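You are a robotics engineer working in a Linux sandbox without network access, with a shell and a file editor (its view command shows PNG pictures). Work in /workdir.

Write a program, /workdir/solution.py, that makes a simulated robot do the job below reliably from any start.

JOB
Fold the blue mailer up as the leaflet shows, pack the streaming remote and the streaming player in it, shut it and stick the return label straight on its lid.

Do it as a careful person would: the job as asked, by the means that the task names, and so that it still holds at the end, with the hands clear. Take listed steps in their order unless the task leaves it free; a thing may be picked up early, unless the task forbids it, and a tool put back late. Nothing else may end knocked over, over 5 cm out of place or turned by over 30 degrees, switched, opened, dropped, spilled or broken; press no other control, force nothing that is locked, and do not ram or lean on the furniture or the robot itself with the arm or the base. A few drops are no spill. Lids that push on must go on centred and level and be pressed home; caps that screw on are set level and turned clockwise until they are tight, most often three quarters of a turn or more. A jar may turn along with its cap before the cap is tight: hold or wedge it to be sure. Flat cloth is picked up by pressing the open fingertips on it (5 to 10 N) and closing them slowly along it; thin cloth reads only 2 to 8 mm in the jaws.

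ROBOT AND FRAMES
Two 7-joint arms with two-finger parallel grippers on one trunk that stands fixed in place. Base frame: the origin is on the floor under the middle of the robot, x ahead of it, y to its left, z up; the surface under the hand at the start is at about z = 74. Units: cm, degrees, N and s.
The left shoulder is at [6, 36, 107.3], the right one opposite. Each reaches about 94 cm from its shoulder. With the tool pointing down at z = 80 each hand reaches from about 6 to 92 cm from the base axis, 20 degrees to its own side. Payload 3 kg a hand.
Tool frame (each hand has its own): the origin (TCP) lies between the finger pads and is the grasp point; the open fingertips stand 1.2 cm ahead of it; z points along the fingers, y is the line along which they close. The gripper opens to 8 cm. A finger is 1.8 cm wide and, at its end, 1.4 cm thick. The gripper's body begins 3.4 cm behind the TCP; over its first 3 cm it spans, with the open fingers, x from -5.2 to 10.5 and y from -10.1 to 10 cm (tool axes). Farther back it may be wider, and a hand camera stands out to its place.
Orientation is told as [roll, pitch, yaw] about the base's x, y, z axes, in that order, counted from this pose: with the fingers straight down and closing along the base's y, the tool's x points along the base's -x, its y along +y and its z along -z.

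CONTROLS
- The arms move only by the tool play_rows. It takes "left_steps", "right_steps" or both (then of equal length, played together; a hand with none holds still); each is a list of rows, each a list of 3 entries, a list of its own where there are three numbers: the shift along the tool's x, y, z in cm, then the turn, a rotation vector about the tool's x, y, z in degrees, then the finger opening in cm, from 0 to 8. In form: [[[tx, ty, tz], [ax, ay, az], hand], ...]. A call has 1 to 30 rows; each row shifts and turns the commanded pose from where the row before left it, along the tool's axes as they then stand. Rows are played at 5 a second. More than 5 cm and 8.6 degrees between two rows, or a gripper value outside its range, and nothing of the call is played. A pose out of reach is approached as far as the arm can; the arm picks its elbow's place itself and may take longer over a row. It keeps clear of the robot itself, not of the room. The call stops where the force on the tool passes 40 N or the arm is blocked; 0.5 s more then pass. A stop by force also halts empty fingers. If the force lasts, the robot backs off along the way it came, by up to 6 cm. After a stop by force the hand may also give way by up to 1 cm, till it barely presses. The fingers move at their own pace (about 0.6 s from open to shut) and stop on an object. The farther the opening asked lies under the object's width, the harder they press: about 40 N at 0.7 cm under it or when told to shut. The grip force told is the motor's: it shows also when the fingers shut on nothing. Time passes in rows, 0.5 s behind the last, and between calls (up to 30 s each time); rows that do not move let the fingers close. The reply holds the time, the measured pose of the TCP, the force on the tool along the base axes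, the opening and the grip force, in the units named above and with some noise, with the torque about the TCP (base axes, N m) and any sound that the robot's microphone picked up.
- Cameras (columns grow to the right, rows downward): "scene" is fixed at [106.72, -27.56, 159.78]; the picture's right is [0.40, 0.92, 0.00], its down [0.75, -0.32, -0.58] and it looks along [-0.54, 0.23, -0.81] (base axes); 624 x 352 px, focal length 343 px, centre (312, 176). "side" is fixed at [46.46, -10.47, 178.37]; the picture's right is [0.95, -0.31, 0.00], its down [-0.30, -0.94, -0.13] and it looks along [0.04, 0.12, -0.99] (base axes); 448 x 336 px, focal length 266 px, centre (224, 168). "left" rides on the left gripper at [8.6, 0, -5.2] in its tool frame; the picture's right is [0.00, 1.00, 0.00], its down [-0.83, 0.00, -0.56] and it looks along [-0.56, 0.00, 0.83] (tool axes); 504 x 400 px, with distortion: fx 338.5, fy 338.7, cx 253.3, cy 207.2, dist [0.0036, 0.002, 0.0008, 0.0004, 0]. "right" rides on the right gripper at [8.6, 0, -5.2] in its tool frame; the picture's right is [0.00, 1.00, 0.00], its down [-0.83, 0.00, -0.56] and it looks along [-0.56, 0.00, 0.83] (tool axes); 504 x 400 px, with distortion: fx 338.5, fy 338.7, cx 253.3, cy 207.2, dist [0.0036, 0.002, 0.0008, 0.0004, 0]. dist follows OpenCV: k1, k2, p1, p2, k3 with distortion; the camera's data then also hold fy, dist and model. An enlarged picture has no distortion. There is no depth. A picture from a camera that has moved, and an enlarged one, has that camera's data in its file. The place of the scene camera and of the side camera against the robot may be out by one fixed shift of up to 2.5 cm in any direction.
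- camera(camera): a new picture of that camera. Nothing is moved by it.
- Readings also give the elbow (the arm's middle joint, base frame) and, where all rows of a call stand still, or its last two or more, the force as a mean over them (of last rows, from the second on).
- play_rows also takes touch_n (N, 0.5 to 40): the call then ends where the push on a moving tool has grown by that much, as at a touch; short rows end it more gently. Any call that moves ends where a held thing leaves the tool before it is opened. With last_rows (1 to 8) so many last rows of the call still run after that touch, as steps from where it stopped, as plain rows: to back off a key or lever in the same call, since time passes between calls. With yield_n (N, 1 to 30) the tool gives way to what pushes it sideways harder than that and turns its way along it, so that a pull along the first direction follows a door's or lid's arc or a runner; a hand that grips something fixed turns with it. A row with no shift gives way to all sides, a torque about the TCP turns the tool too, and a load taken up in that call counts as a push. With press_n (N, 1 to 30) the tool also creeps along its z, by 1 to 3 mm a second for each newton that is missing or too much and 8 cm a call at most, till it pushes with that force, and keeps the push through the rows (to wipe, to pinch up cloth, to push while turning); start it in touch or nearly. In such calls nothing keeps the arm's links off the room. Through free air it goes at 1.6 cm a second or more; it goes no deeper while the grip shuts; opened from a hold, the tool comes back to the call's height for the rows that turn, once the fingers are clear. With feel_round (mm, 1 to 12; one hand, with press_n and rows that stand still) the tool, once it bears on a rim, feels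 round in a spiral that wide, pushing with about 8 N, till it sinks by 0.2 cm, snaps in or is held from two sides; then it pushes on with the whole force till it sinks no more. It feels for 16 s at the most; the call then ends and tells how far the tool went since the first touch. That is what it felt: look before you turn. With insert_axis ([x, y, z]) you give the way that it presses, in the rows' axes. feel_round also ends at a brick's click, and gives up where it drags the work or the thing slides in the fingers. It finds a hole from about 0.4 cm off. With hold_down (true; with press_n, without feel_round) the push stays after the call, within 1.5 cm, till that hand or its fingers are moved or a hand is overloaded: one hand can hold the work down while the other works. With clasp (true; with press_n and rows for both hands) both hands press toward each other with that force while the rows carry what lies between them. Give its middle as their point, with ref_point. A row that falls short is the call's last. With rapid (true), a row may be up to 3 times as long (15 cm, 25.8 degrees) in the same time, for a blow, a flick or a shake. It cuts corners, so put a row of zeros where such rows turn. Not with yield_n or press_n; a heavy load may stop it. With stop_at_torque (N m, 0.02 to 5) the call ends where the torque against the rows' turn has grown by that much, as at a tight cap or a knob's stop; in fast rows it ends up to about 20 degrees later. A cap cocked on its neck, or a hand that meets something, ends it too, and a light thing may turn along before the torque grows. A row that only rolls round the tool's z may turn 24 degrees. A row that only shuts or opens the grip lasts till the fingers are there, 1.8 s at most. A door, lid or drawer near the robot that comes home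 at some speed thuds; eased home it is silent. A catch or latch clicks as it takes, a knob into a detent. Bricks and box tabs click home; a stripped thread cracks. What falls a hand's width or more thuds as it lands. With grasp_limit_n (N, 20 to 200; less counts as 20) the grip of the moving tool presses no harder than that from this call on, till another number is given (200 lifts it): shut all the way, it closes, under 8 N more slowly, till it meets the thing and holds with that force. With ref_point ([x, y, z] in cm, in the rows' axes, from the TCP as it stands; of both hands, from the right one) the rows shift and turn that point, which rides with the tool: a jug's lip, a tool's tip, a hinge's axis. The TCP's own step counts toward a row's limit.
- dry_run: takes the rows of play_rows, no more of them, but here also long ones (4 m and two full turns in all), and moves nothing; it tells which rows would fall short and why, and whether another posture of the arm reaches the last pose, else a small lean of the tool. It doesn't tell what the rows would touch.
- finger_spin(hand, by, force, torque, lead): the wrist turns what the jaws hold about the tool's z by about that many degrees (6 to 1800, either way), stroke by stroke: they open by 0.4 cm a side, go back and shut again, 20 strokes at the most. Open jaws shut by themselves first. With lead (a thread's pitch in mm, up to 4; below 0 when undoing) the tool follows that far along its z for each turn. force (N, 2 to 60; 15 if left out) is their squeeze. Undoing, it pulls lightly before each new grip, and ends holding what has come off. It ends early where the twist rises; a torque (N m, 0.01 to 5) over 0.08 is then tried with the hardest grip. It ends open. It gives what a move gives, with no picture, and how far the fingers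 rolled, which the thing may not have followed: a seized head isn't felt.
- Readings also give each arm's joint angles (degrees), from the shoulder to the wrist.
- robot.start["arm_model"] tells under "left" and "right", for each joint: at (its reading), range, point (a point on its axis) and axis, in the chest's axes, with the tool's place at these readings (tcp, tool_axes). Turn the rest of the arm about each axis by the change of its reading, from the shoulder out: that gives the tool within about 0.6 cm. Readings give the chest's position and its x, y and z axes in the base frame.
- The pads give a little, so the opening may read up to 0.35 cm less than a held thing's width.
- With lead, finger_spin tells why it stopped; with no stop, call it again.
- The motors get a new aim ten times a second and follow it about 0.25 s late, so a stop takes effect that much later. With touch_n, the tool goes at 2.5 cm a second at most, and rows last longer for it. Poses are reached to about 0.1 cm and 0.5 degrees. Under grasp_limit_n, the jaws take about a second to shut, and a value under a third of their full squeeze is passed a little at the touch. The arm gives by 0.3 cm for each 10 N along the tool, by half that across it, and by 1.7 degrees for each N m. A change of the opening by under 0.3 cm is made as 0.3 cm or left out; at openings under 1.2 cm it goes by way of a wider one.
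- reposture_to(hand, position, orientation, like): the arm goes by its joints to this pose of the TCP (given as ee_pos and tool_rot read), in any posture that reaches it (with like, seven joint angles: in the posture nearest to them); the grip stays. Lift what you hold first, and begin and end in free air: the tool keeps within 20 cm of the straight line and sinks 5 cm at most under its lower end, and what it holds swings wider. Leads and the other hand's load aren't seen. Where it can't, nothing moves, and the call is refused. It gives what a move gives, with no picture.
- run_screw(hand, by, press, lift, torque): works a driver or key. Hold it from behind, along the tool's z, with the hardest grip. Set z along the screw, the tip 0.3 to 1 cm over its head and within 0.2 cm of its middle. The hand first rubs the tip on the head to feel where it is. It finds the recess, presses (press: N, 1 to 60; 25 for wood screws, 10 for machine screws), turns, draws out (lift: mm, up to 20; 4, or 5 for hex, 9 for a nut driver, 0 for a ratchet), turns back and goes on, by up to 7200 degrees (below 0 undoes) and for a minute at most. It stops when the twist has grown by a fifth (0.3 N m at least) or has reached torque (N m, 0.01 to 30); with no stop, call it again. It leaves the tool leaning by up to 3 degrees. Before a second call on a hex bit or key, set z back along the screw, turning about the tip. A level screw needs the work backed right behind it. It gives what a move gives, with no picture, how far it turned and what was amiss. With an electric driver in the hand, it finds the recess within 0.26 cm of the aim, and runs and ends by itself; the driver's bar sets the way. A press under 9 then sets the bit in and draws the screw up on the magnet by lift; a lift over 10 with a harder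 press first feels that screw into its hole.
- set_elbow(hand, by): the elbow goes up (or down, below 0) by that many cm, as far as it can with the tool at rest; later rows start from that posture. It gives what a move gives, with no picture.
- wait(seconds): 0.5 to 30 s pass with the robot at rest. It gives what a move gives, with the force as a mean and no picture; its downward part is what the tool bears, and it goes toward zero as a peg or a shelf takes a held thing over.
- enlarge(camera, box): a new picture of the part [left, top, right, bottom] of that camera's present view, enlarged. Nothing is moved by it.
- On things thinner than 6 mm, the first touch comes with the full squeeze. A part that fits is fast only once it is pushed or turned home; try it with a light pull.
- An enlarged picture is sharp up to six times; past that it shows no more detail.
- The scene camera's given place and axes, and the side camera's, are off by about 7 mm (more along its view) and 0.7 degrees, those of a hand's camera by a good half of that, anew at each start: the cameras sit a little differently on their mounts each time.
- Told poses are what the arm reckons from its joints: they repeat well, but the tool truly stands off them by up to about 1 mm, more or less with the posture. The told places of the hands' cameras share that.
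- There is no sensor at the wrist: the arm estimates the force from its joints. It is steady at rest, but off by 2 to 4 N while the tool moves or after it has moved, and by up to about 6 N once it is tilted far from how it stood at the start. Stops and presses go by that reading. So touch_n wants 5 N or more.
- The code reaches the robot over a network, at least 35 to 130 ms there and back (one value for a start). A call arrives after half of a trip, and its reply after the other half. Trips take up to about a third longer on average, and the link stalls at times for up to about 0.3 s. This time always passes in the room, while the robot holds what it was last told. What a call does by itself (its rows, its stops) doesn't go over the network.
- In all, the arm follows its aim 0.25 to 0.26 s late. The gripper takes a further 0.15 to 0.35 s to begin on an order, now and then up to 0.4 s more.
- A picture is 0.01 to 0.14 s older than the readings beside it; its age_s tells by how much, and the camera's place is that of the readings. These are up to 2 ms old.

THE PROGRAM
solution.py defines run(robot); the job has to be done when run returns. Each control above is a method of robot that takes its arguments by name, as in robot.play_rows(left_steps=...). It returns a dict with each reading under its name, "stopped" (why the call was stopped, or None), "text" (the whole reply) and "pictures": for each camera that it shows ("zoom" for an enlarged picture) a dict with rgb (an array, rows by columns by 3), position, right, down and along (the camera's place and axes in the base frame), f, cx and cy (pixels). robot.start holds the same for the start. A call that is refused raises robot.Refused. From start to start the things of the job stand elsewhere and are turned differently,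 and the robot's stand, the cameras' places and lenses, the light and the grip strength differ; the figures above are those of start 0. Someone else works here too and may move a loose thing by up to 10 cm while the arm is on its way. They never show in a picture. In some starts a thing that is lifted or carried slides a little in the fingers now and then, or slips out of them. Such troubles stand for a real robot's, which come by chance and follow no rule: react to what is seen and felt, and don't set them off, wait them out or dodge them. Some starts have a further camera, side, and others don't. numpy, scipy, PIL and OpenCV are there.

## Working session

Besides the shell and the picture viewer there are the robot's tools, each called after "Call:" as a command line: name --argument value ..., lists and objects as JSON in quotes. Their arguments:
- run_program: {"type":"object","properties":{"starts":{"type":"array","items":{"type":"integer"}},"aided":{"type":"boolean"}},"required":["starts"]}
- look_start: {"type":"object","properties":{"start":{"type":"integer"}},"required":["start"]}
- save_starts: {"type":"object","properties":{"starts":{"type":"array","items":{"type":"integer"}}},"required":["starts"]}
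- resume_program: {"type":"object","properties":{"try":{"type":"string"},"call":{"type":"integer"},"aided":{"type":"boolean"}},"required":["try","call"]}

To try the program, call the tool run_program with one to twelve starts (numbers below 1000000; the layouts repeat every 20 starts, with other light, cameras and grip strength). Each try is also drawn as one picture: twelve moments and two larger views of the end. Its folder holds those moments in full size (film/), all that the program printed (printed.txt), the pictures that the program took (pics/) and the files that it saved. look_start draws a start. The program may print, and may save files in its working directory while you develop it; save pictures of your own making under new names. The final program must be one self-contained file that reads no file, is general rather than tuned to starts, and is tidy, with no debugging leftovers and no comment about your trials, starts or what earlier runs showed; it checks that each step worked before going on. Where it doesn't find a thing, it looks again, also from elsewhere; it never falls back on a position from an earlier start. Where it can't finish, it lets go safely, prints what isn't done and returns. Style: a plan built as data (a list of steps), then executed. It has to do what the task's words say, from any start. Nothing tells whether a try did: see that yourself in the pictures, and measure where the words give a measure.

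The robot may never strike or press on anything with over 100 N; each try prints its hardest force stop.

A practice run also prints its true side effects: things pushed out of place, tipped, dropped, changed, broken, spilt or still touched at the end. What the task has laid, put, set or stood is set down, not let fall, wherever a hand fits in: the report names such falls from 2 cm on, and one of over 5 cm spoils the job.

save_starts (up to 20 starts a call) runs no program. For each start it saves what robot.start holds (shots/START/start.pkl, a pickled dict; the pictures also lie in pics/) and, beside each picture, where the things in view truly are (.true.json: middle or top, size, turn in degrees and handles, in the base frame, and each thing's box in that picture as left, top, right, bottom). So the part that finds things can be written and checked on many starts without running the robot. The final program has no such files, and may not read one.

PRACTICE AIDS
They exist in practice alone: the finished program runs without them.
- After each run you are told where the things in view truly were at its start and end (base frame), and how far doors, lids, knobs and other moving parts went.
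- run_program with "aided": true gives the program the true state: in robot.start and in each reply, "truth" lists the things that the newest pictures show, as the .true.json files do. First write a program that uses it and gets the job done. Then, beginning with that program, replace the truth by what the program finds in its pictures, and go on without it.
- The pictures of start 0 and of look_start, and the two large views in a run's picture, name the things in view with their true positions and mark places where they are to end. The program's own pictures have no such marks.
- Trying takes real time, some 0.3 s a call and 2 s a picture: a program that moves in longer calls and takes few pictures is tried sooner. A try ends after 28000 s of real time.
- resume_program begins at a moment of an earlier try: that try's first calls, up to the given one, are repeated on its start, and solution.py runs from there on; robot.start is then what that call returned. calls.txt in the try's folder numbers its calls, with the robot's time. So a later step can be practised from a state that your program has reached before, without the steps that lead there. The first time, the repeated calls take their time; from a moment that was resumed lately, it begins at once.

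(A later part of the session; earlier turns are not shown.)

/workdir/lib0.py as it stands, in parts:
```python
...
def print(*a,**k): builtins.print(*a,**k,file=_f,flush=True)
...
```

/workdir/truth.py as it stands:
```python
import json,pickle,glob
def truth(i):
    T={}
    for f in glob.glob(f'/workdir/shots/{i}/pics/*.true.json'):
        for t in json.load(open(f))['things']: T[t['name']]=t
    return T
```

View /workdir/v/a.png

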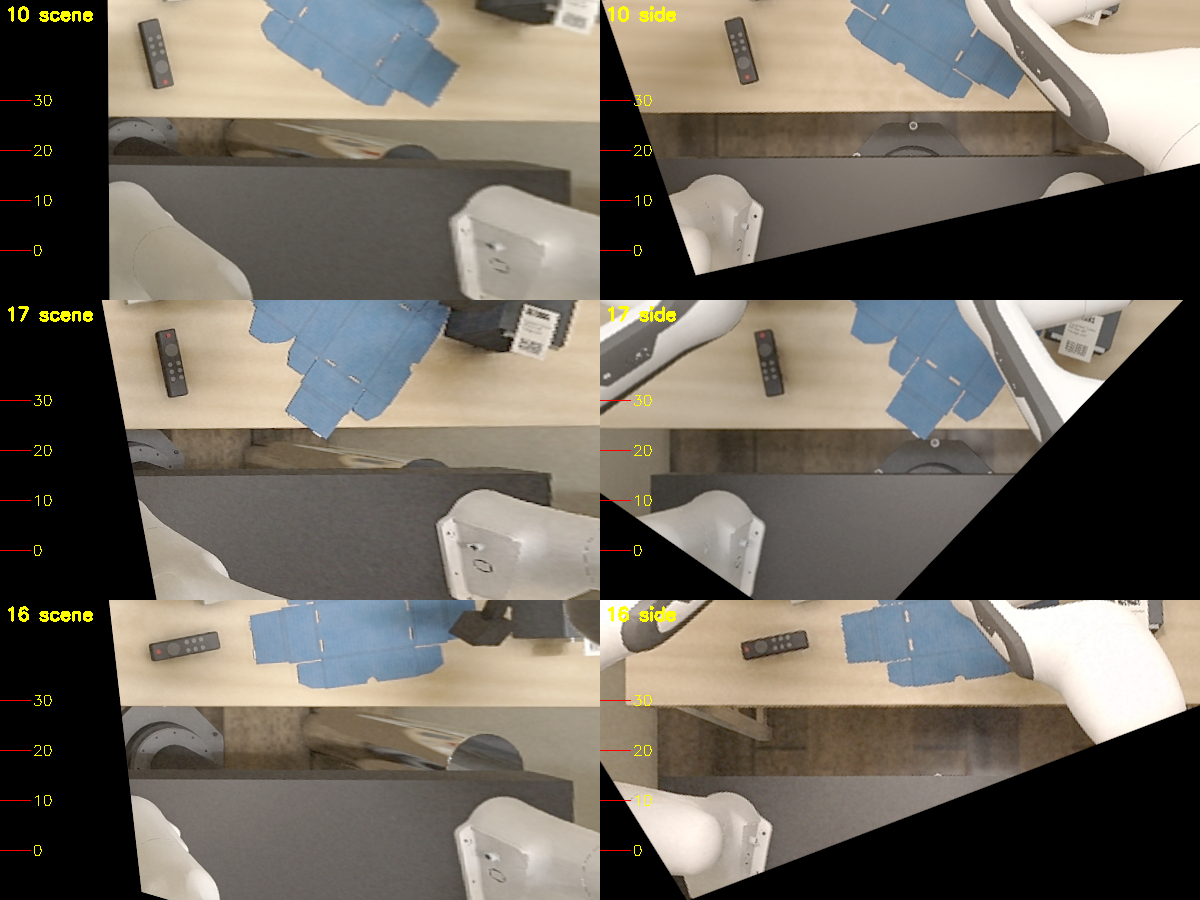

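```bash
cd /workdir; ls; cat src/a_core.py
```

```text
__pycache__
e1.py
f1.py
f2.py
fake.py
geo.py
k1.py
k2.py
kin.py
lg
lib0.py
mk
mk.sh
mont.py
ov.py
ov2.py
pics
rect.py
runs
shots
sil.py
solution.py
src
start0
truth.py
v
import numpy as np
import cv2
from scipy.spatial.transform import Rotation

HANDS = ('left', 'right')
SIDE = {'left': 1, 'right': -1}
HAND = {1: 'left', -1: 'right'}
X, Y, Z = np.eye(3)
DOWN = np.diag([-1.0, 1.0, -1.0])
TIP = 1.2           # fingertips ahead of the TCP


class Trouble(Exception):
    """A step did not come out as it should."""


def vec(*a):
    return np.array(a, float)


def cs(deg):
    return np.cos(np.radians(deg)), np.sin(np.radians(deg))


def rot(axis, deg):
    axis = np.asarray(axis, float)
    return Rotation.from_rotvec(axis / np.linalg.norm(axis) * np.radians(deg)).as_matrix()


def ori(yaw=0.0, lean=0.0, to=0.0):
    """Fingers down, turned by yaw; then the body leaned by `lean` toward the azimuth `to`."""
    c, s = cs(to)
    return rot([-s, c, 0], lean) @ rot(Z, yaw) @ DOWN


def wrap(deg, middle=0.0, period=360.0):
    return (deg - middle + period / 2) % period - period / 2 + middle


class Frame:
    """A place and a turn about the vertical."""

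    def __init__(self, origin, yaw):
        self.o, self.yaw, self.M = np.array(origin, float), float(yaw), rot(Z, yaw)

    def point(self, p):
        return self.o + np.asarray(p, float) @ self.M.T

    def local(self, p):
        return (np.asarray(p, float) - self.o) @ self.M

    def pose(self, tip, R, grip=None):
        return self.point(tip), self.M @ R, grip

    def sub(self, origin, yaw):
        return Frame(self.point(origin), self.yaw + yaw)


def at(place, R, grip, part):
    """The pose that puts `part` (tool axes, from between the fingertips) at `place`."""
    return np.asarray(place, float) - R @ np.asarray(part, float), R, grip


def shifted(pose, by, grip=None):
    return pose[0] + np.asarray(by, float), pose[1], pose[2] if grip is None else grip


class Arms:
    """Both arms. A pose is (point between the fingertips, tool axes, opening) in the base frame."""

    def __init__(self, robot):
        self.robot, self.reply = robot, robot.start
        self.pose = {h: self.measured(h) for h in HANDS}

    def measured(self, h):
        R = Rotation.from_euler('xyz', self.reply[h + '_tool_rot'], degrees=True).as_matrix() @ DOWN
        return np.array(self.reply[h + '_ee_pos']) + TIP * R[:, 2], R, float(np.clip(self.width(h), 0, 8))

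    def width(self, h):
        return self.reply[h + '_gripper_width']

    def force(self, h):
        return np.array(self.reply[h + '_contact_force'])

    def resync(self, h):
        self.pose[h] = self.measured(h)[:2] + (self.pose[h][2],)

    def play(self, paths, step=3.0, turn=8.0, rest=0, **options):
        """Take each hand through its poses. Returns why the robot stopped, or None."""
        paths = {h: [p] if isinstance(p, tuple) else list(p) for h, p in paths.items()}
        legs = max(map(len, paths.values()))
        counts = np.ones(legs, int)
        for h, path in paths.items():
            path[:] = [self.pose[h]] + path + path[-1:] * (legs - len(path))
            for k in range(legs):
                (p, R, g), (q, S, opening) = path[k:k + 2]
                path[k + 1] = q, S, g if opening is None else opening
                shift = np.linalg.norm(q - p - TIP * (S - R)[:, 2])
                angle = np.degrees(Rotation.from_matrix(R.T @ S).magnitude())
                counts[k] = max(counts[k], np.ceil(shift / step), np.ceil(angle / turn))
        rows, poses = {h: [] for h in paths}, {h: [] for h in paths}
        for h, path in paths.items():
            for (p, R, g), (q, S, opening), n in zip(path, path[1:], counts):
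                spin = Rotation.from_matrix(R.T @ S).as_rotvec(degrees=True) / n
                tcp, axes = p - TIP * R[:, 2], R
                for i in range(1, n + 1):
                    tip, grip = p + (q - p) * i / n, float(g + (opening - g) * i / n)
                    turned = axes @ Rotation.from_rotvec(spin, degrees=True).as_matrix()
                    rows[h].append([list(axes.T @ (tip - TIP * turned[:, 2] - tcp)), list(spin), grip])
                    tcp, axes = tip - TIP * turned[:, 2], turned
                    poses[h].append((tip, axes, grip))
            rows[h] += [[[0, 0, 0], [0, 0, 0], float(path[-1][2])]] * rest
            poses[h] += [path[-1]] * rest
        for k in range(0, counts.sum() + rest, 30):
            self.reply = self.robot.play_rows(**{h + '_steps': r[k:k + 30] for h, r in rows.items()}, **options)
            for h in paths:
                self.pose[h] = poses[h][k:k + 30][-1]
            if self.reply['stopped']:
                for h in paths:
                    self.resync(h)
                return self.reply['stopped']
        return None

    def move(self, h, path, **options):
        """A move that has to run to its end."""
        stopped = self.play({h: path}, **options)
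        if stopped:
            raise Trouble(stopped)

    def settle(self, h, path, **options):
        """A move that ends in free air, where the measured place is taken as the commanded one."""
        self.move(h, path, rest=2, **options)
        self.pose[h] = (self.measured(h)[0],) + self.pose[h][1:]

    def grip(self, h, opening, **options):
        self.move(h, self.pose[h][:2] + (opening,), rest=2, **options)

    @staticmethod
    def heading(h, R):
        """The tool's yaw, counted within the range that this wrist turns through."""
        x, y, z, w = Rotation.from_matrix(R @ DOWN).as_quat()
        return wrap(np.degrees(2 * np.arctan2(z, w)), -90.0 * SIDE[h] - 15 * SIDE[h])

    def travel(self, h, goal, height):
        """Up to `height`, across while turning the way the wrist allows, and down to the goal."""
        p, R, g = self.pose[h]
        q, S, opening = goal
        top = vec(p[0], p[1], max(p[2], height))
        over = vec(q[0], q[1], max(q[2], height))
        a, b = self.heading(h, R), self.heading(h, S)
        lean = [Rotation.from_matrix(T @ ori(yaw).T).as_rotvec() for T, yaw in ((R, a), (S, b))]
        path = [(top, R, g)]
        n = int(abs(b - a) // 45) + 1
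        for f in np.arange(1, n + 1) / n:
            tilt = Rotation.from_rotvec(lean[0] + (lean[1] - lean[0]) * f).as_matrix()
            path.append((top + (over - top) * f, tilt @ ori(a + (b - a) * f), opening))
        self.settle(h, path + [goal], step=4.0)
```

```bash
cd /workdir; cat src/d_steps.py; cat src/z_dev.py; cat src/y_run.py; cat mk; cat lg
```

```text
FINGER = 0.9        # half a finger's width
TABLE = 74.0
FRONT, BACK = -5.41, 5.39


def through(*knots, pitch):
    """Rows of numbers that run through the knots, in steps of at most `pitch` in each column."""
    rows = [np.array(knots[0], float)]
    for a, b in zip(knots, knots[1:]):
        n = int(np.max(np.abs(np.subtract(b, a)) / pitch)) + 1
        rows += list(np.linspace(a, b, n + 1)[1:])
    return rows


class Flap:
    """A flap seen from its hinge: x runs along the hinge, y out along the flat flap."""

    def __init__(self, frame, length, opening, lead=1, flip=False):
        self.frame, self.length, self.opening, self.lead, self.flip = frame, length, opening, lead, flip

    def corner(self, finger, out, z, yaw=0.0, roll=0.0, lean=0.0, up=0.0):
        """The pose with one finger's inward corner (or a point `up` its side) at (out, z)."""
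        w = finger * self.lead * (self.opening / 2 + 1.3)
        R = rot(X, -lean) @ rot(Z, -self.lead * yaw) @ rot(Y, -self.lead * roll) @ ori(-90)
        tip = vec(w * cs(yaw)[0], out, z) - R @ vec(-FINGER, w, -up)
        return self.frame.pose(tip, R @ rot(Z, 180 * self.flip), self.opening)

    def arc(self, *knots, pitch=4.0):
        """Poses that push the flap's outer face; each knot is (angle, radius, lean, yaw)."""
        path = []
        for angle, radius, lean, yaw in through(*knots, pitch=(pitch, 1, 5, 6)):
            c, s = cs(angle)
            path.append(self.corner(-1, radius * c + 0.15 * s, 0.15 + radius * s - 0.15 * c, yaw, 0, lean))
        return path


class Job:
    def __init__(self, robot):
        self.robot, self.arms = robot, Arms(robot)
        self.clear = TABLE + 12

    def park(self, h):
        self.arms.travel(h, (vec(46, 44 * SIDE[h], TABLE + 30), ori(), 8.0), self.clear)

    def hold_down(self, h, tip, R, opening, force=14.0):
        """Press the card on the table at `tip` (box frame) and keep pressing."""
        arms = self.arms
        low = np.abs(R[2, 0]) * FINGER + np.abs(R[2, 1]) * (opening / 2 + 1.4)
        pose = self.box.pose(vec(*tip, 0.4 + low), R, opening)
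        arms.travel(h, shifted(pose, 1.2 * Z), self.clear)
        arms.move(h, pose, step=0.15, rest=1)
        arms.move(h, pose, rest=8, press_n=force, hold_down=True)

    def let_up(self, h, by=4.0):
        self.arms.resync(h)
        self.arms.settle(h, shifted(self.arms.pose[h], by * Z), step=1.0)

    def get_under(self, h, flap, lean, push):
        """Walk a flat flap's edge up the sides of the two fingers, and raise it a little."""
        arms, length = self.arms, flap.length
        roll, out = np.degrees(1 / (flap.opening + 2.6)), length + 0.45
        arms.travel(h, flap.corner(1, out + 0.4, 1.0, 9, 0, -3), self.clear)
        arms.move(h, [flap.corner(1, o, 0.08, 9, 0, -3) for o in (out + 0.4, out)], step=0.15, rest=2)
        free = arms.force(h)
        while (arms.force(h) - free) @ flap.frame.M[:, 1] < push:
            out -= 0.08
            if out < length - 0.9:
                raise Trouble('the flap gives no edge to push on')
            arms.move(h, flap.corner(1, out, 0.08, 9, 0, -3), rest=2)
            if self.fake: break
        self.st(f'pushed {out - length:.2f}')

        def reach(z):
            return out - 0.04 - 0.9 * (length - np.sqrt(length ** 2 - z * z))

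        path = [flap.corner(1, reach(f), 0.08 + f, 9, roll * f, -3) for f in (0.25, 0.5, 0.75, 1)]
        path += [flap.corner(1, reach(1), 1.08, a, roll, -3) for a in (6, 3, 0)]
        path += [flap.corner(-1, reach(1), 0.1, -a, roll, -3) for a in (3, 6, 9)]
        for f in np.linspace(0.1, 1, 10):
            z = 1 + 2.4 * f
            path.append(flap.corner(-1, reach(z) + 0.25 * f, z, -9, roll * (1 - f), -3 + (lean + 3) * f, 0.9))
        arms.move(h, path); self.st('under')

    def front_pose(self, h, v, angle, lean, opening, radius=3.5):
        """The hand astride the front wall, with the wall standing at `angle`."""
        s, fold = SIDE[h], rot(Y, angle - 90)
        return self.box.pose(vec(FRONT, v, 0.15) + radius * fold @ Z, fold @ ori(-90 * s, lean, 90 * s), opening)

    def pinch_front(self, h, v, lean=0.0, radius=3.5):
        """Take the front wall by its faces and stand it upright."""
        arms, angle = self.arms, float(np.clip(self.angle['front'], 62, 90))
        pose = self.front_pose(h, v, angle, lean, 4.5, radius)
        arms.travel(h, shifted(pose, -4 * pose[1][:, 2]), self.clear)
        arms.settle(h, pose, step=1.0)
        arms.move(h, pose[:2] + (1.5,))
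        arms.grip(h, 0.0)
        if not 0.1 < arms.width(h) < 0.6 and not self.fake:
            raise Trouble('the front wall is not between the fingers')
        arms.move(h, [self.front_pose(h, v, a, lean, 0.0, radius) for a in np.linspace(angle, 90, 8)])

    def slide(self, h, *goals):
        """Draw the pinched box over the table through these places."""
        p, R, g = self.arms.pose[h]
        p, R = self.box.local(p), self.box.M.T @ R
        self.arms.move(h, [goal.pose(p, R, g) for goal in goals], step=0.8, turn=3.0, rest=1)
        self.box = goals[-1]

    def unpinch(self, h):
        self.arms.move(h, [self.arms.pose[h][:2] + (g,) for g in (1, 2, 3, 4.5)], rest=2)
        pose = self.arms.pose[h]
        self.arms.settle(h, shifted(pose, -5 * pose[1][:, 2]), step=1.5)

    # ------------------------------------------------------------ folding

    def raise_front(self):
        x, y = self.box.o[:2]
        s = 1 if self.box.yaw < 25 and (x < 50 or y < -15) else -1
        h, holder, arms = HAND[s], HAND[-s], self.arms
        self.park(h)
        self.hold_down(holder, (1.0, -3.5 * s), ori(150 * s, 25, -45 * s), 3.0, 15)
        flap = Flap(self.box.sub((FRONT, 4.7 * s, 0), 90), 5.8, 3.0, lead=-s)
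        self.get_under(h, flap, 25, 4.0); self.truth('under'); self.need('F', 10)
        arms.move(h, flap.arc((33, 5.05, 25, -9), (60, 4.8, 25, 0), (108, 4.7, 25, 0))); self.st('over'); self.truth('over')
        arms.move(h, flap.arc((108, 4.7, 25, 0), (40, 5.6, 20, 0), (45, 8, 0, 0), (65, 12, 0, 0), pitch=8))
        self.let_up(holder)
        self.park('right')

    def crease_front_and_place(self, goal):
        h = 'left'
        self.pinch_front(h, 2.5 * SIDE[h], radius=3.9); self.st('pinched'); self.truth('pinched')
        self.slide(h, goal); self.truth('slid')
        self.arms.move(h, [self.front_pose(h, 2.5 * SIDE[h], a, 0, 0.0, 3.9) for a in np.arange(90, 127, 4)]); self.st('over'); self.truth('over')
        self.arms.move(h, [self.front_pose(h, 2.5 * SIDE[h], a, 0, 0.0, 3.9) for a in np.arange(126, 69, -7)])
        self.unpinch(h)

    def raise_back(self):
        arms = self.arms
        self.hold_down('left', (-0.5, 2), ori(0, 20, 105), 1.0)
        flap = Flap(self.box.sub((BACK, -1, 0), -90), 21.66, 4.2, lead=-1, flip=True)
        self.get_under('right', flap, 12, 3.0); self.truth('under'); self.need('B', 4)
        arms.move('right', flap.arc((7, 21.2, 12, -9), (30, 20.7, 15, 0), (58, 20.2, 28, 0), pitch=2.5)); self.st(58); self.truth(58)
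        arms.move('right', flap.arc((58, 20.2, 28, 0), (14, 20.9, 12, 0), (14, 23, 5, 0)))
        self.let_up('left', 9)

    def crease_back(self):
        arms = self.arms
        self.hold_down('left', (0, 19.0), ori(-90, 15, 90), 6.0, 18)
        flap = Flap(self.box.sub((BACK, -1, 0), -90), 21.66, 4.2, lead=-1, flip=True)
        arms.move('right', flap.arc((14, 23, 5, 0), (16, 20.8, 12, 0), (30, 20.6, 15, 0), (58, 20, 30, 0), (85, 15.3, 32, 0), (130, 15.3, 15, 0), pitch=2.5)); self.st(130); self.truth(130)
        for a in (140, 150, 158):
            arms.move('right', flap.arc((a - 9, 15.3, 15, 0), (a, 15.3, 15, 0), pitch=2.5)); self.st(a); self.truth(a)
        arms.move('right', flap.arc((158, 15.3, 15, 0), (130, 15.3, 15, 0), (100, 15.3, 32, 0), (68, 18, 32, 0), (66, 25, 20, 0)))
        self.clear = TABLE + 26
        self.let_up('left')


# ---------------------------------------------------------------- development only
import builtins
np.set_printoptions(precision=2,suppress=True,linewidth=170)
_f=open('log.txt','w')
def log(*a,**k): builtins.print(*a,**k,file=_f,flush=True)
SH={'left inner wall':'LI','left wall top':'LT','left outer wall':'LO','right inner wall':'RI','right wall top':'RT','right outer wall':'RO','front wall':'F','back wall':'B','lid':'lid','tuck flap':'tuck','left front ear':'LFE','right front ear':'RFE','left back ear':'LBE','right back ear':'RBE','left lid wing':'LW','right lid wing':'RW'}
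PIV={'back wall':(5.39,0),'front wall':(-5.41,0),'left outer wall':(0,9.33),'right outer wall':(0,-9.33)}
class Count:
    "counts calls so that the log can name resume points"
    def __init__(s,r): s.r=r; s.n=0; s.start=r.start; s.Refused=r.Refused
    def __getattr__(s,k):
        f=getattr(s.r,k)
        def g(**kw):
            s.n+=1; out=f(**kw)
            if k=='play_rows':
                if out['stopped']: log(f'  STOP@{s.n}',out['stopped'][:110])
                for l in out['text'].split('\n'):
                    if not l.startswith(('t:','left','right','chest','stop')): log('  >>',l[:160])
            return out
        return g
class Dev:
    T={}; A={}; k=0
    def truth(s,tag='',cams=('scene','side'),quiet=False):
        s.k+=1; A={}
        for c in cams:
            try: r=s.robot.camera(camera=c)
            except s.robot.Refused: continue
            tr=r['truth']
            if isinstance(tr,dict): tr=tr['things']
            for t in tr: t['_k']=s.k; s.T[t['name']]=t; A[t['name']]=t
        m=s.T['blue mailer']
        ang={SH[n[12:]]:t['now'] for n,t in A.items() if 'now' in t and n.startswith('blue')}; s.A.update(ang)
        a=[];b=[]
        if m['_k']==s.k: a.append((0,0));b.append(m['centre'][:2])
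        for n,p in PIV.items():
            t=A.get('blue mailer '+n)
            if t: a.append(p);b.append(t['pivot'][:2])
        if len(a)>1:
            a=np.array(a,float);b=np.array(b); a0=a-a.mean(0);b0=b-b.mean(0)
            th=np.degrees(np.arctan2((a0[:,0]*b0[:,1]-a0[:,1]*b0[:,0]).sum(),(a0*b0).sum())) if len(a)>2 or m['_k']!=s.k else m['yaw']+90
            s.tbox=Frame(vec(*(b.mean(0)-rot(Z,th)[:2,:2]@a.mean(0)),74),th)
        else: s.tbox=Frame(vec(*m['centre'][:2],74),m['yaw']+90)
        if not quiet: log(f'  <{tag} #{s.robot.n}>',' '.join(f"{n}={v:.0f}" for n,v in sorted(ang.items()) if abs(v)>1.6),'| box',s.tbox.o[:2],round(s.tbox.yaw,1),'z',m['centre'][2],'tilt',m['tilt'])
    def st(s,tag=''):
        a=s.arms
        log(f"[{tag} #{s.robot.n}]",*[f"{h[0]}:{s.box.local(a.measured(h)[0])} F{(a.force(h)@s.box.M).round(1)} g{a.width(h):.2f}" for h in HANDS if a.measured(h)[0][2]<97])
    def see(s,tag='',**k):
        s.truth(tag,**k); s.box=s.tbox
    def pic(s,cam,box=None):
        if box: s.robot.enlarge(camera=cam,box=box)
        else: s.robot.camera(camera=cam)
    def zoom(s,cam='scene',r=16,c=(0,0,3)):
        p=s.robot.camera(camera=cam)['pictures'][cam]; d=s.box.point(c)-p['position']; z=d@p['along']
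        x,y=p['cx']+p['f']*(d@p['right'])/z,p['cy']+p['f']*(d@p['down'])/z; w=p['f']*r/z; H,W=p['rgb'].shape[:2]
        s.robot.enlarge(camera=cam,box=[int(max(0,x-w)),int(max(0,y-.8*w)),int(min(W,x+w)),int(min(H,y+.8*w))])
    def need(s,n,lo,hi=999):
        assert lo<=s.A[n]<=hi,(n,s.A[n])
    fake=False
    def see(s,tag='',**k):
        s.truth(tag,**k); s.box=s.tbox; s.angle={'front':s.A.get('F',0),'back':s.A.get('B',0)}


def run(robot):
    robot=Count(robot)
    J=type('J',(Job,Dev),{})(robot); arms=J.arms
    J.see('start'); J.raise_front(); J.see('front'); J.need('F',40)
    J.crease_front_and_place(Frame((42.5,-8,TABLE),-8)); J.see('placed')
    J.raise_back(); J.see('back 1'); J.need('B',15)
    J.crease_back(); J.see('back 2')
#!/bin/bash
cd /workdir/src; cat a_*.py $(ls b_*.py c_*.py 2>/dev/null) d_*.py z_dev.py ${1:-y_run.py} > /workdir/solution.py; python3 -m py_compile /workdir/solution.py
#!/bin/bash
d=$(ls -d /workdir/runs/* | tail -1); echo $d; cat $(find $d -name log.txt) | cut -c1-${1:-200}
```

```bash
cd /workdir; cat fake.py; cat f1.py; cat kin.py
```

```text
"plays rows through the offline arm model; reports reach, joint margins, arm gap, table clearance"
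import numpy as np, kin
from scipy.spatial.transform import Rotation as Rot
D=np.diag([-1.,1,-1])
class Fake:
    Refused=RuntimeError
    def __init__(s,verbose=True):
        s.q={};s.p={};s.R={};s.g={}; s.tag=''; s.stats={}; s.verbose=verbose
        for h,y in (('left',44),('right',-44)):
            s.q[h],_=kin.reach(h,np.array([46,y,104.]),D,0); s.p[h]=np.array([46,y,105.2]); s.R[h]=D; s.g[h]=8.
        s.start=s.reply()
    def reply(s):
        r={'stopped':None,'text':'','t':0}
        for h in s.q:
            r[h+'_ee_pos']=s.p[h].copy(); r[h+'_tool_rot']=Rot.from_matrix(s.R[h]@D).as_euler('xyz',degrees=True); r[h+'_gripper_width']=s.g[h]; r[h+'_contact_force']=np.zeros(3)
        return r
    def play_rows(s,**kw):
        H=[h for h in s.q if h+'_steps' in kw]
        for k in range(len(kw[H[0]+'_steps'])):
            st=s.stats.setdefault(s.tag,dict(gap=(99,''),err=0,margin=(99,''),own=99,low=(99,'')))
            for h in H:
                t,a,g=kw[h+'_steps'][k]; assert np.linalg.norm(t)<=5 and np.linalg.norm(a)<=8.6 and 0<=g<=8,(t,a,g)
                s.p[h]=s.p[h]+s.R[h]@t; s.R[h]=s.R[h]@Rot.from_rotvec(a,degrees=True).as_matrix(); s.g[h]=g
                s.q[h],e=kin.ik(h,s.p[h]+1.2*s.R[h][:,2],s.R[h],s.q[h],4)
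                F=kin.fk(h,s.q[h])[-1]; e=np.linalg.norm(F[:3,3]-s.p[h]-1.2*s.R[h][:,2])+np.degrees(Rot.from_matrix(F[:3,:3].T@s.R[h]).magnitude())/5
                m=kin.margin(s.q[h],h); st['err']=max(st['err'],e); st['margin']=min(st['margin'],(m[0],h[0]+str(m[1]))); st['own']=min(st['own'],kin.own(h,s.q[h]))
                z=kin.caps(h,s.q[h])[3:,:,2].min(1)-kin.RAD[3:]-74; st['low']=min(st['low'],(z.min(),kin.NAMES[3+z.argmin()]))
            st['gap']=min(st['gap'],kin.gap(s.q['left'],s.q['right']))
        return s.reply()
    def wait(s,**k): return s.reply()
    def report(s,only_bad=False):
        for t,a in s.stats.items():
            bad=a['gap'][0]<4.5 or a['err']>.3 or a['margin'][0]<4 or a['own']<3
            if bad or not only_bad: print(f"{'!!' if bad else '  '}{t:16s} gap{a['gap'][0]:5.1f} {a['gap'][1]:12s} err{a['err']:4.1f} margin{a['margin'][0]:4.0f} {a['margin'][1]} own{a['own']:4.0f} low{a['low'][0]:5.1f} {a['low'][1]}")
        s.stats={}
def load(files=('a_core.py','d_steps.py')):
    G={}; exec(''.join(open('/workdir/src/'+f).read() for f in files),G)
    G['Job'].st=G['Job'].truth=lambda *a,**k:None
    return G
from fake import *
from truth import truth
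import sys
from multiprocessing import Pool
globals().update(load())
Job.fake=True; Job.need=lambda *a:None
EDGE={0:39.3,1:30.7,2:33,3:40.3,4:42,5:41,6:46,7:40,8:38,9:33.7,10:27,11:29.3,12:36,13:36,14:40.7,15:37,16:29,17:26,18:41.7,19:42.7}
def one(i):
    import io,contextlib
    T=truth(i); m=T['blue mailer']; f=Fake(); J=Job(f); J.box=Frame((*m['centre'][:2],74),m['yaw']+90); J.angle={'front':52}
    y=min(-3,(T['return label']['centre'][1]+7+min(T[n]['centre'][1] for n in('streaming remote','streaming player'))-5)/2-2)
    goal=Frame((max(EDGE[i]+6,36),y,74),-8)
    for n,a in (('raise_front',()),('crease_front_and_place',(goal,)),('raise_back',()),('crease_back',())):
        f.tag=n[:15]; getattr(J,n)(*a)
    o=io.StringIO()
    with contextlib.redirect_stdout(o): print(i,m['centre'][:2],m['yaw']+90,goal.o[:2].round()); f.report(True)
    return o.getvalue()
if __name__=='__main__': print(*Pool(2).map(one,range(20)),sep='',end='')
"offline Panda model: reach and arm-to-arm clearance"
import numpy as np
from scipy.spatial.transform import Rotation as Rot
DH=[(0,33.3,0),(0,0,-90),(0,31.6,90),(8.25,0,90),(-8.25,38.4,-90),(0,0,90),(8.8,0,90)]
LO=np.radians([-164,-99,-164,-174,-164,1,-164]); HI=np.radians([164,99,164,-6,164,213,164])
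LIM={'right':(LO,HI),'left':(LO+np.radians([0]*6+[90]),HI+np.radians([0]*6+[90]))}
BASE={'left':np.array([6,36,74.]),'right':np.array([6,-36,74.])}
HOME=np.radians([0,-10,0,-140,0,130,45])
def fk(h,q):
    T=np.eye(4); T[:3,3]=BASE[h]; out=[]
    for (a,d,al),t in zip(DH,q):
        ca,sa=np.cos(np.radians(al)),np.sin(np.radians(al)); c,s=np.cos(t),np.sin(t)
        T=T@np.array([[c,-s,0,a],[s*ca,c*ca,-sa,-d*sa],[s*sa,c*sa,ca,d*ca],[0,0,0,1]]); out.append(T)
    E=np.eye(4); E[:3,:3]=Rot.from_euler('z',135,degrees=True).as_matrix(); E[2,3]=21.9
    return out+[T@E]          # last frame: fingertip
def ik(h,p,R,q,it=60):
    q=q.copy(); LO,HI=LIM[h]
    for _ in range(it):
        F=fk(h,q); e=np.r_[p-F[-1][:3,3],20*Rot.from_matrix(R@F[-1][:3,:3].T).as_rotvec()]
        J=np.array([np.r_[np.cross(T[:3,2],F[-1][:3,3]-T[:3,3]),20*T[:3,2]] for T in F[:7]]).T
        Ji=J.T@np.linalg.inv(J@J.T+1.0*np.eye(6)); n=np.linalg.norm(e)
        mid=(HOME-q)*np.array([.3,.3,1,.3,.6,.3,.05])
        lim=np.maximum(0,LO+.25-q)-np.maximum(0,q-HI+.25)
        dq=Ji@(e*min(1,6/max(n,1e-9)))+(np.eye(7)-Ji@J)@(.15*mid+.8*lim)
        q=np.clip(q+dq,LO,HI)
        if n<.02 and np.abs(dq).max()<2e-3: break
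    return q,n
CAPS=[(0,(0,0,-33.3),(0,0,-5),7),(1,(0,0,-6),(0,0,6),6.5),(2,(0,0,-22),(0,0,-7),6.5),(2,(0,0,-7),(8.25,4,0),6),(3,(0,0,-6),(0,0,6),6.5),(3,(0,0,4),(-8.25,8,0),6),(4,(0,0,-31),(0,0,-21),6),
 (4,(0,6,-20),(0,9,-6),3.5),(4,(0,6,0),(0,8,0),5),(5,(0,0,-1),(0,0,1),5),(5,(8.8,-1,0),(8.8,4,0),4.6),(6,(0,0,5),(0,0,7),4.5),(6,(0,0,8),(4.5,4.5,8),2.5),
 (7,(0,-7.5,-9),(0,7.5,-9),3),(7,(0,-8,-6.7),(0,8,-6.7),2.2),(7,(9.3,0,-8.2),(3,0,-11),1.8),(7,(-3.6,0,-7),(-3.6,0,-9),2)]
NAMES='base sh up up2 elb elb2 fore fore2 bulge w5 w6 w7 knob hand1 hand2 cam box'.split()
def caps(h,q):
    F=fk(h,q); t=np.linspace(0,1,6)[:,None]
    return np.array([(np.array(a)*(1-t)+np.array(b)*t)@F[i][:3,:3].T+F[i][:3,3] for i,a,b,r in CAPS])
RAD=np.array([c[3] for c in CAPS])
def gap(ql,qr):
    A,B=caps('left',ql),caps('right',qr)
    D=np.linalg.norm(A[:,None,:,None]-B[None,:,None,:],axis=-1).min((2,3))-RAD[:,None]-RAD[None]
    i,j=np.unravel_index(D.argmin(),D.shape); return D[i,j],NAMES[i]+'/'+NAMES[j]
def own(h,q):
    A=caps(h,q); D=np.linalg.norm(A[:2,None,:,None]-A[None,8:,None,:],axis=-1).min((2,3))-RAD[:2,None]-RAD[None,8:]
    return D.min()
def margin(q,h):
    LO,HI=LIM[h]
    m=np.degrees(np.minimum(q-LO,HI-q)); return m.min(),m.argmin()+1
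def reach(h,p,R,yaw):
    "from home, by way of an upright hand with this yaw"
    LO,HI=LIM[h]; q=HOME.copy(); q[6]=np.clip(np.radians(45-yaw)+np.arctan2(p[1]-BASE[h][1],p[0]-6),LO[6],HI[6]); q[0]=np.arctan2(p[1]-BASE[h][1],p[0]-6)
    return ik(h,p,R,q,200)
if __name__=='__main__':
    print(fk('left',np.radians([1.93,-14.77,-2.42,-145.77,-.82,131,45]))[-1].round(2))
    print(fk('right',np.radians([21.1,-6.2,5.4,-130.4,.7,124.2,71]))[-1].round(2))
```

View /workdir/start0/pics/000_scene.png

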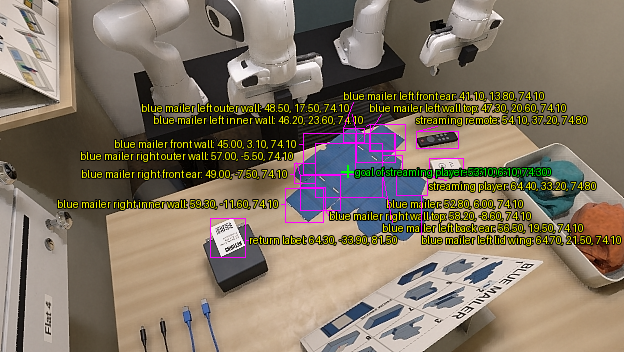

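```bash
cd /workdir; ls runs v shots/12 shots/12/pics 2>/dev/null | head -150; cat truth.py; cat rect.py; cat mont.py; python3 -c "
from truth import truth
for i in range(20):
    T=truth(i); m=T['blue mailer']; print(i,m['centre'],round(m['yaw']+90), 'rem',T['streaming remote']['centre'][:2],T['streaming remote']['yaw'],'pl',T['streaming player']['centre'][:2],T['streaming player']['yaw'],'lab',T['return label']['centre'][:2],T['return label']['yaw'])
"
```

```text
runs:
002_start1
003_start1
004_start12
005_start12
006_start12
007_start12
008_start12
009_start12
010_start12
011_start12
012_start12
013_start12
014_start12
015_start12
016_start12
017_start12
018_start12
019_start6
020_start12
021_start12
022_start12
023_start12
024_start12
025_start12
026_start12
027_start12
028_start12
029_start12
030_start12
031_start12
032_start12
033_start12
034_start12
035_start12

shots/12:
pics
start.pkl

shots/12/pics:
000_left.json
000_left.png
000_left.true.json
000_right.json
000_right.png
000_right.true.json
000_scene.json
000_scene.png
000_scene.true.json
000_side.json
000_side.png
000_side.true.json

v:
a.png
all0.png
all1.png
b.png
import json,pickle,glob
def truth(i):
    T={}
    for f in glob.glob(f'/workdir/shots/{i}/pics/*.true.json'):
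        for t in json.load(open(f))['things']: T[t['name']]=t
    return T
import cv2,pickle,numpy as np
def rectify(c,x0=20,x1=100,y0=-65,y1=55,S=3,z=74):
    U,V=np.meshgrid(np.arange(x1,x0,-1/S),np.arange(y1,y0,-1/S),indexing='ij')
    P=np.stack([U,V,U*0+z],-1)
    d=P-c['position']; zz=d@c['along']; x=c['cx']+c['f']*(d@c['right'])/zz-.5; y=c['cy']+c['f']*(d@c['down'])/zz-.5
    return cv2.remap(c['rgb'],x.astype('f4'),y.astype('f4'),cv2.INTER_LINEAR)
if __name__=='__main__':
    ims=[]
    for i in range(20):
        d=pickle.load(open(f'shots/{i}/start.pkl','rb'))
        im=rectify(d['pictures']['scene'])
        for x in (30,40): cv2.line(im,(0,(100-x)*3),(360,(100-x)*3),(255,0,0),1)
        cv2.putText(im,str(i),(5,20),0,.7,(255,255,0),2); ims.append(im)
    cv2.imwrite('v/a.png',np.vstack([np.hstack(ims[k*4:k*4+4]) for k in range(5)])[...,::-1])
import sys,cv2,numpy as np,glob,os
def mont(files,out,cols=3,scale=1.0,rot=False):
    ims=[]
    for f in files:
        im=cv2.imread(f)
        if rot: im=im[::-1,::-1].copy()
        if scale!=1: im=cv2.resize(im,None,fx=scale,fy=scale,interpolation=cv2.INTER_AREA if scale<1 else cv2.INTER_CUBIC)
        cv2.putText(im,os.path.basename(f)[:-4],(3,14),0,.5,(0,255,255),1); ims.append(im)
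    H=max(i.shape[0] for i in ims);W=max(i.shape[1] for i in ims)
    rows=(len(ims)+cols-1)//cols
    o=np.zeros((rows*H,cols*W,3),np.uint8)
    for k,i in enumerate(ims): o[k//cols*H:k//cols*H+i.shape[0],k%cols*W:k%cols*W+i.shape[1]]=i
    cv2.imwrite(out,o)
if __name__=='__main__':
    mont(sys.argv[4:],sys.argv[1],int(sys.argv[2]),abs(float(sys.argv[3])),float(sys.argv[3])<0)
0 [52.8, 6.0, 74.1] 20 rem [54.1, 37.2] 170.0 pl [64.4, 33.2] 165.0 lab [64.3, -33.9] -85.0
1 [44.9, 0.5, 74.1] -16 rem [42.2, 32.7] -138.0 pl [54.8, 36.5] -20.0 lab [51.5, -31.8] -64.0
2 [47.0, -14.4, 74.1] -24 rem [47.8, 19.7] -15.0 pl [64.2, 20.4] 121.0 lab [50.6, -45.5] -94.0
3 [55.6, 0.8, 74.1] 6 rem [54.1, 37.5] 101.0 pl [68.0, 29.6] 149.0 lab [56.8, -30.2] -67.0
4 [58.1, -12.6, 74.1] -16 rem [57.1, 28.4] 11.0 pl [66.8, 21.1] -173.0 lab [61.4, -36.8] -116.0
5 [57.1, 1.3, 74.1] -17 rem [55.5, 28.3] 64.0 pl [68.0, 27.9] 154.0 lab [60.6, -35.7] -55.0
6 [59.4, -23.2, 74.1] -12 rem [57.5, 18.6] 78.0 pl [75.7, 21.1] -93.0 lab [65.6, -50.1] -75.0
7 [53.7, -3.8, 74.1] -13 rem [53.0, 31.3] 104.0 pl [68.0, 20.6] -133.0 lab [64.5, -38.7] -74.0
8 [57.3, -11.6, 74.1] 39 rem [54.0, 29.2] -96.0 pl [64.3, 16.0] -5.0 lab [63.4, -43.9] -93.0
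9 [47.2, -4.2, 74.1] 16 rem [53.3, 32.3] -76.0 pl [66.3, 29.8] 176.0 lab [52.6, -38.7] -112.0
10 [43.6, -6.7, 74.1] -33 rem [37.6, 30.4] 104.0 pl [52.0, 26.8] -85.0 lab [46.1, -36.0] -105.0
11 [44.7, -10.8, 74.1] -16 rem [44.3, 20.9] -64.0 pl [60.2, 17.0] -97.0 lab [51.8, -43.6] -59.0
12 [55.3, -5.3, 74.1] 3 rem [47.3, 25.4] -68.0 pl [65.1, 24.0] -109.0 lab [59.4, -44.0] -78.0
13 [54.5, 0.2, 74.1] 10 rem [47.2, 38.6] 169.0 pl [62.5, 30.9] 157.0 lab [51.1, -34.2] -105.0
14 [56.1, -2.4, 74.1] 39 rem [53.5, 34.5] 5.0 pl [69.4, 33.7] 13.0 lab [61.5, -31.0] -74.0
15 [55.8, -1.7, 74.1] 41 rem [53.1, 38.0] -94.0 pl [66.1, 33.1] -21.0 lab [57.3, -29.0] -105.0
16 [46.4, -9.3, 74.1] 8 rem [42.2, 25.8] 11.0 pl [54.9, 20.8] 103.0 lab [44.9, -43.5] -88.0
17 [43.7, -13.6, 74.2] 54 rem [38.3, 25.6] -79.0 pl [52.9, 30.4] 9.0 lab [42.5, -34.2] -107.0
18 [54.7, -3.6, 74.1] -8 rem [57.0, 30.5] -122.0 pl [71.0, 26.7] -38.0 lab [62.1, -34.3] -100.0
19 [58.6, -4.1, 74.1] -9 rem [58.0, 28.8] 29.0 pl [75.9, 22.7] 177.0 lab [65.1, -36.7] -115.0
```

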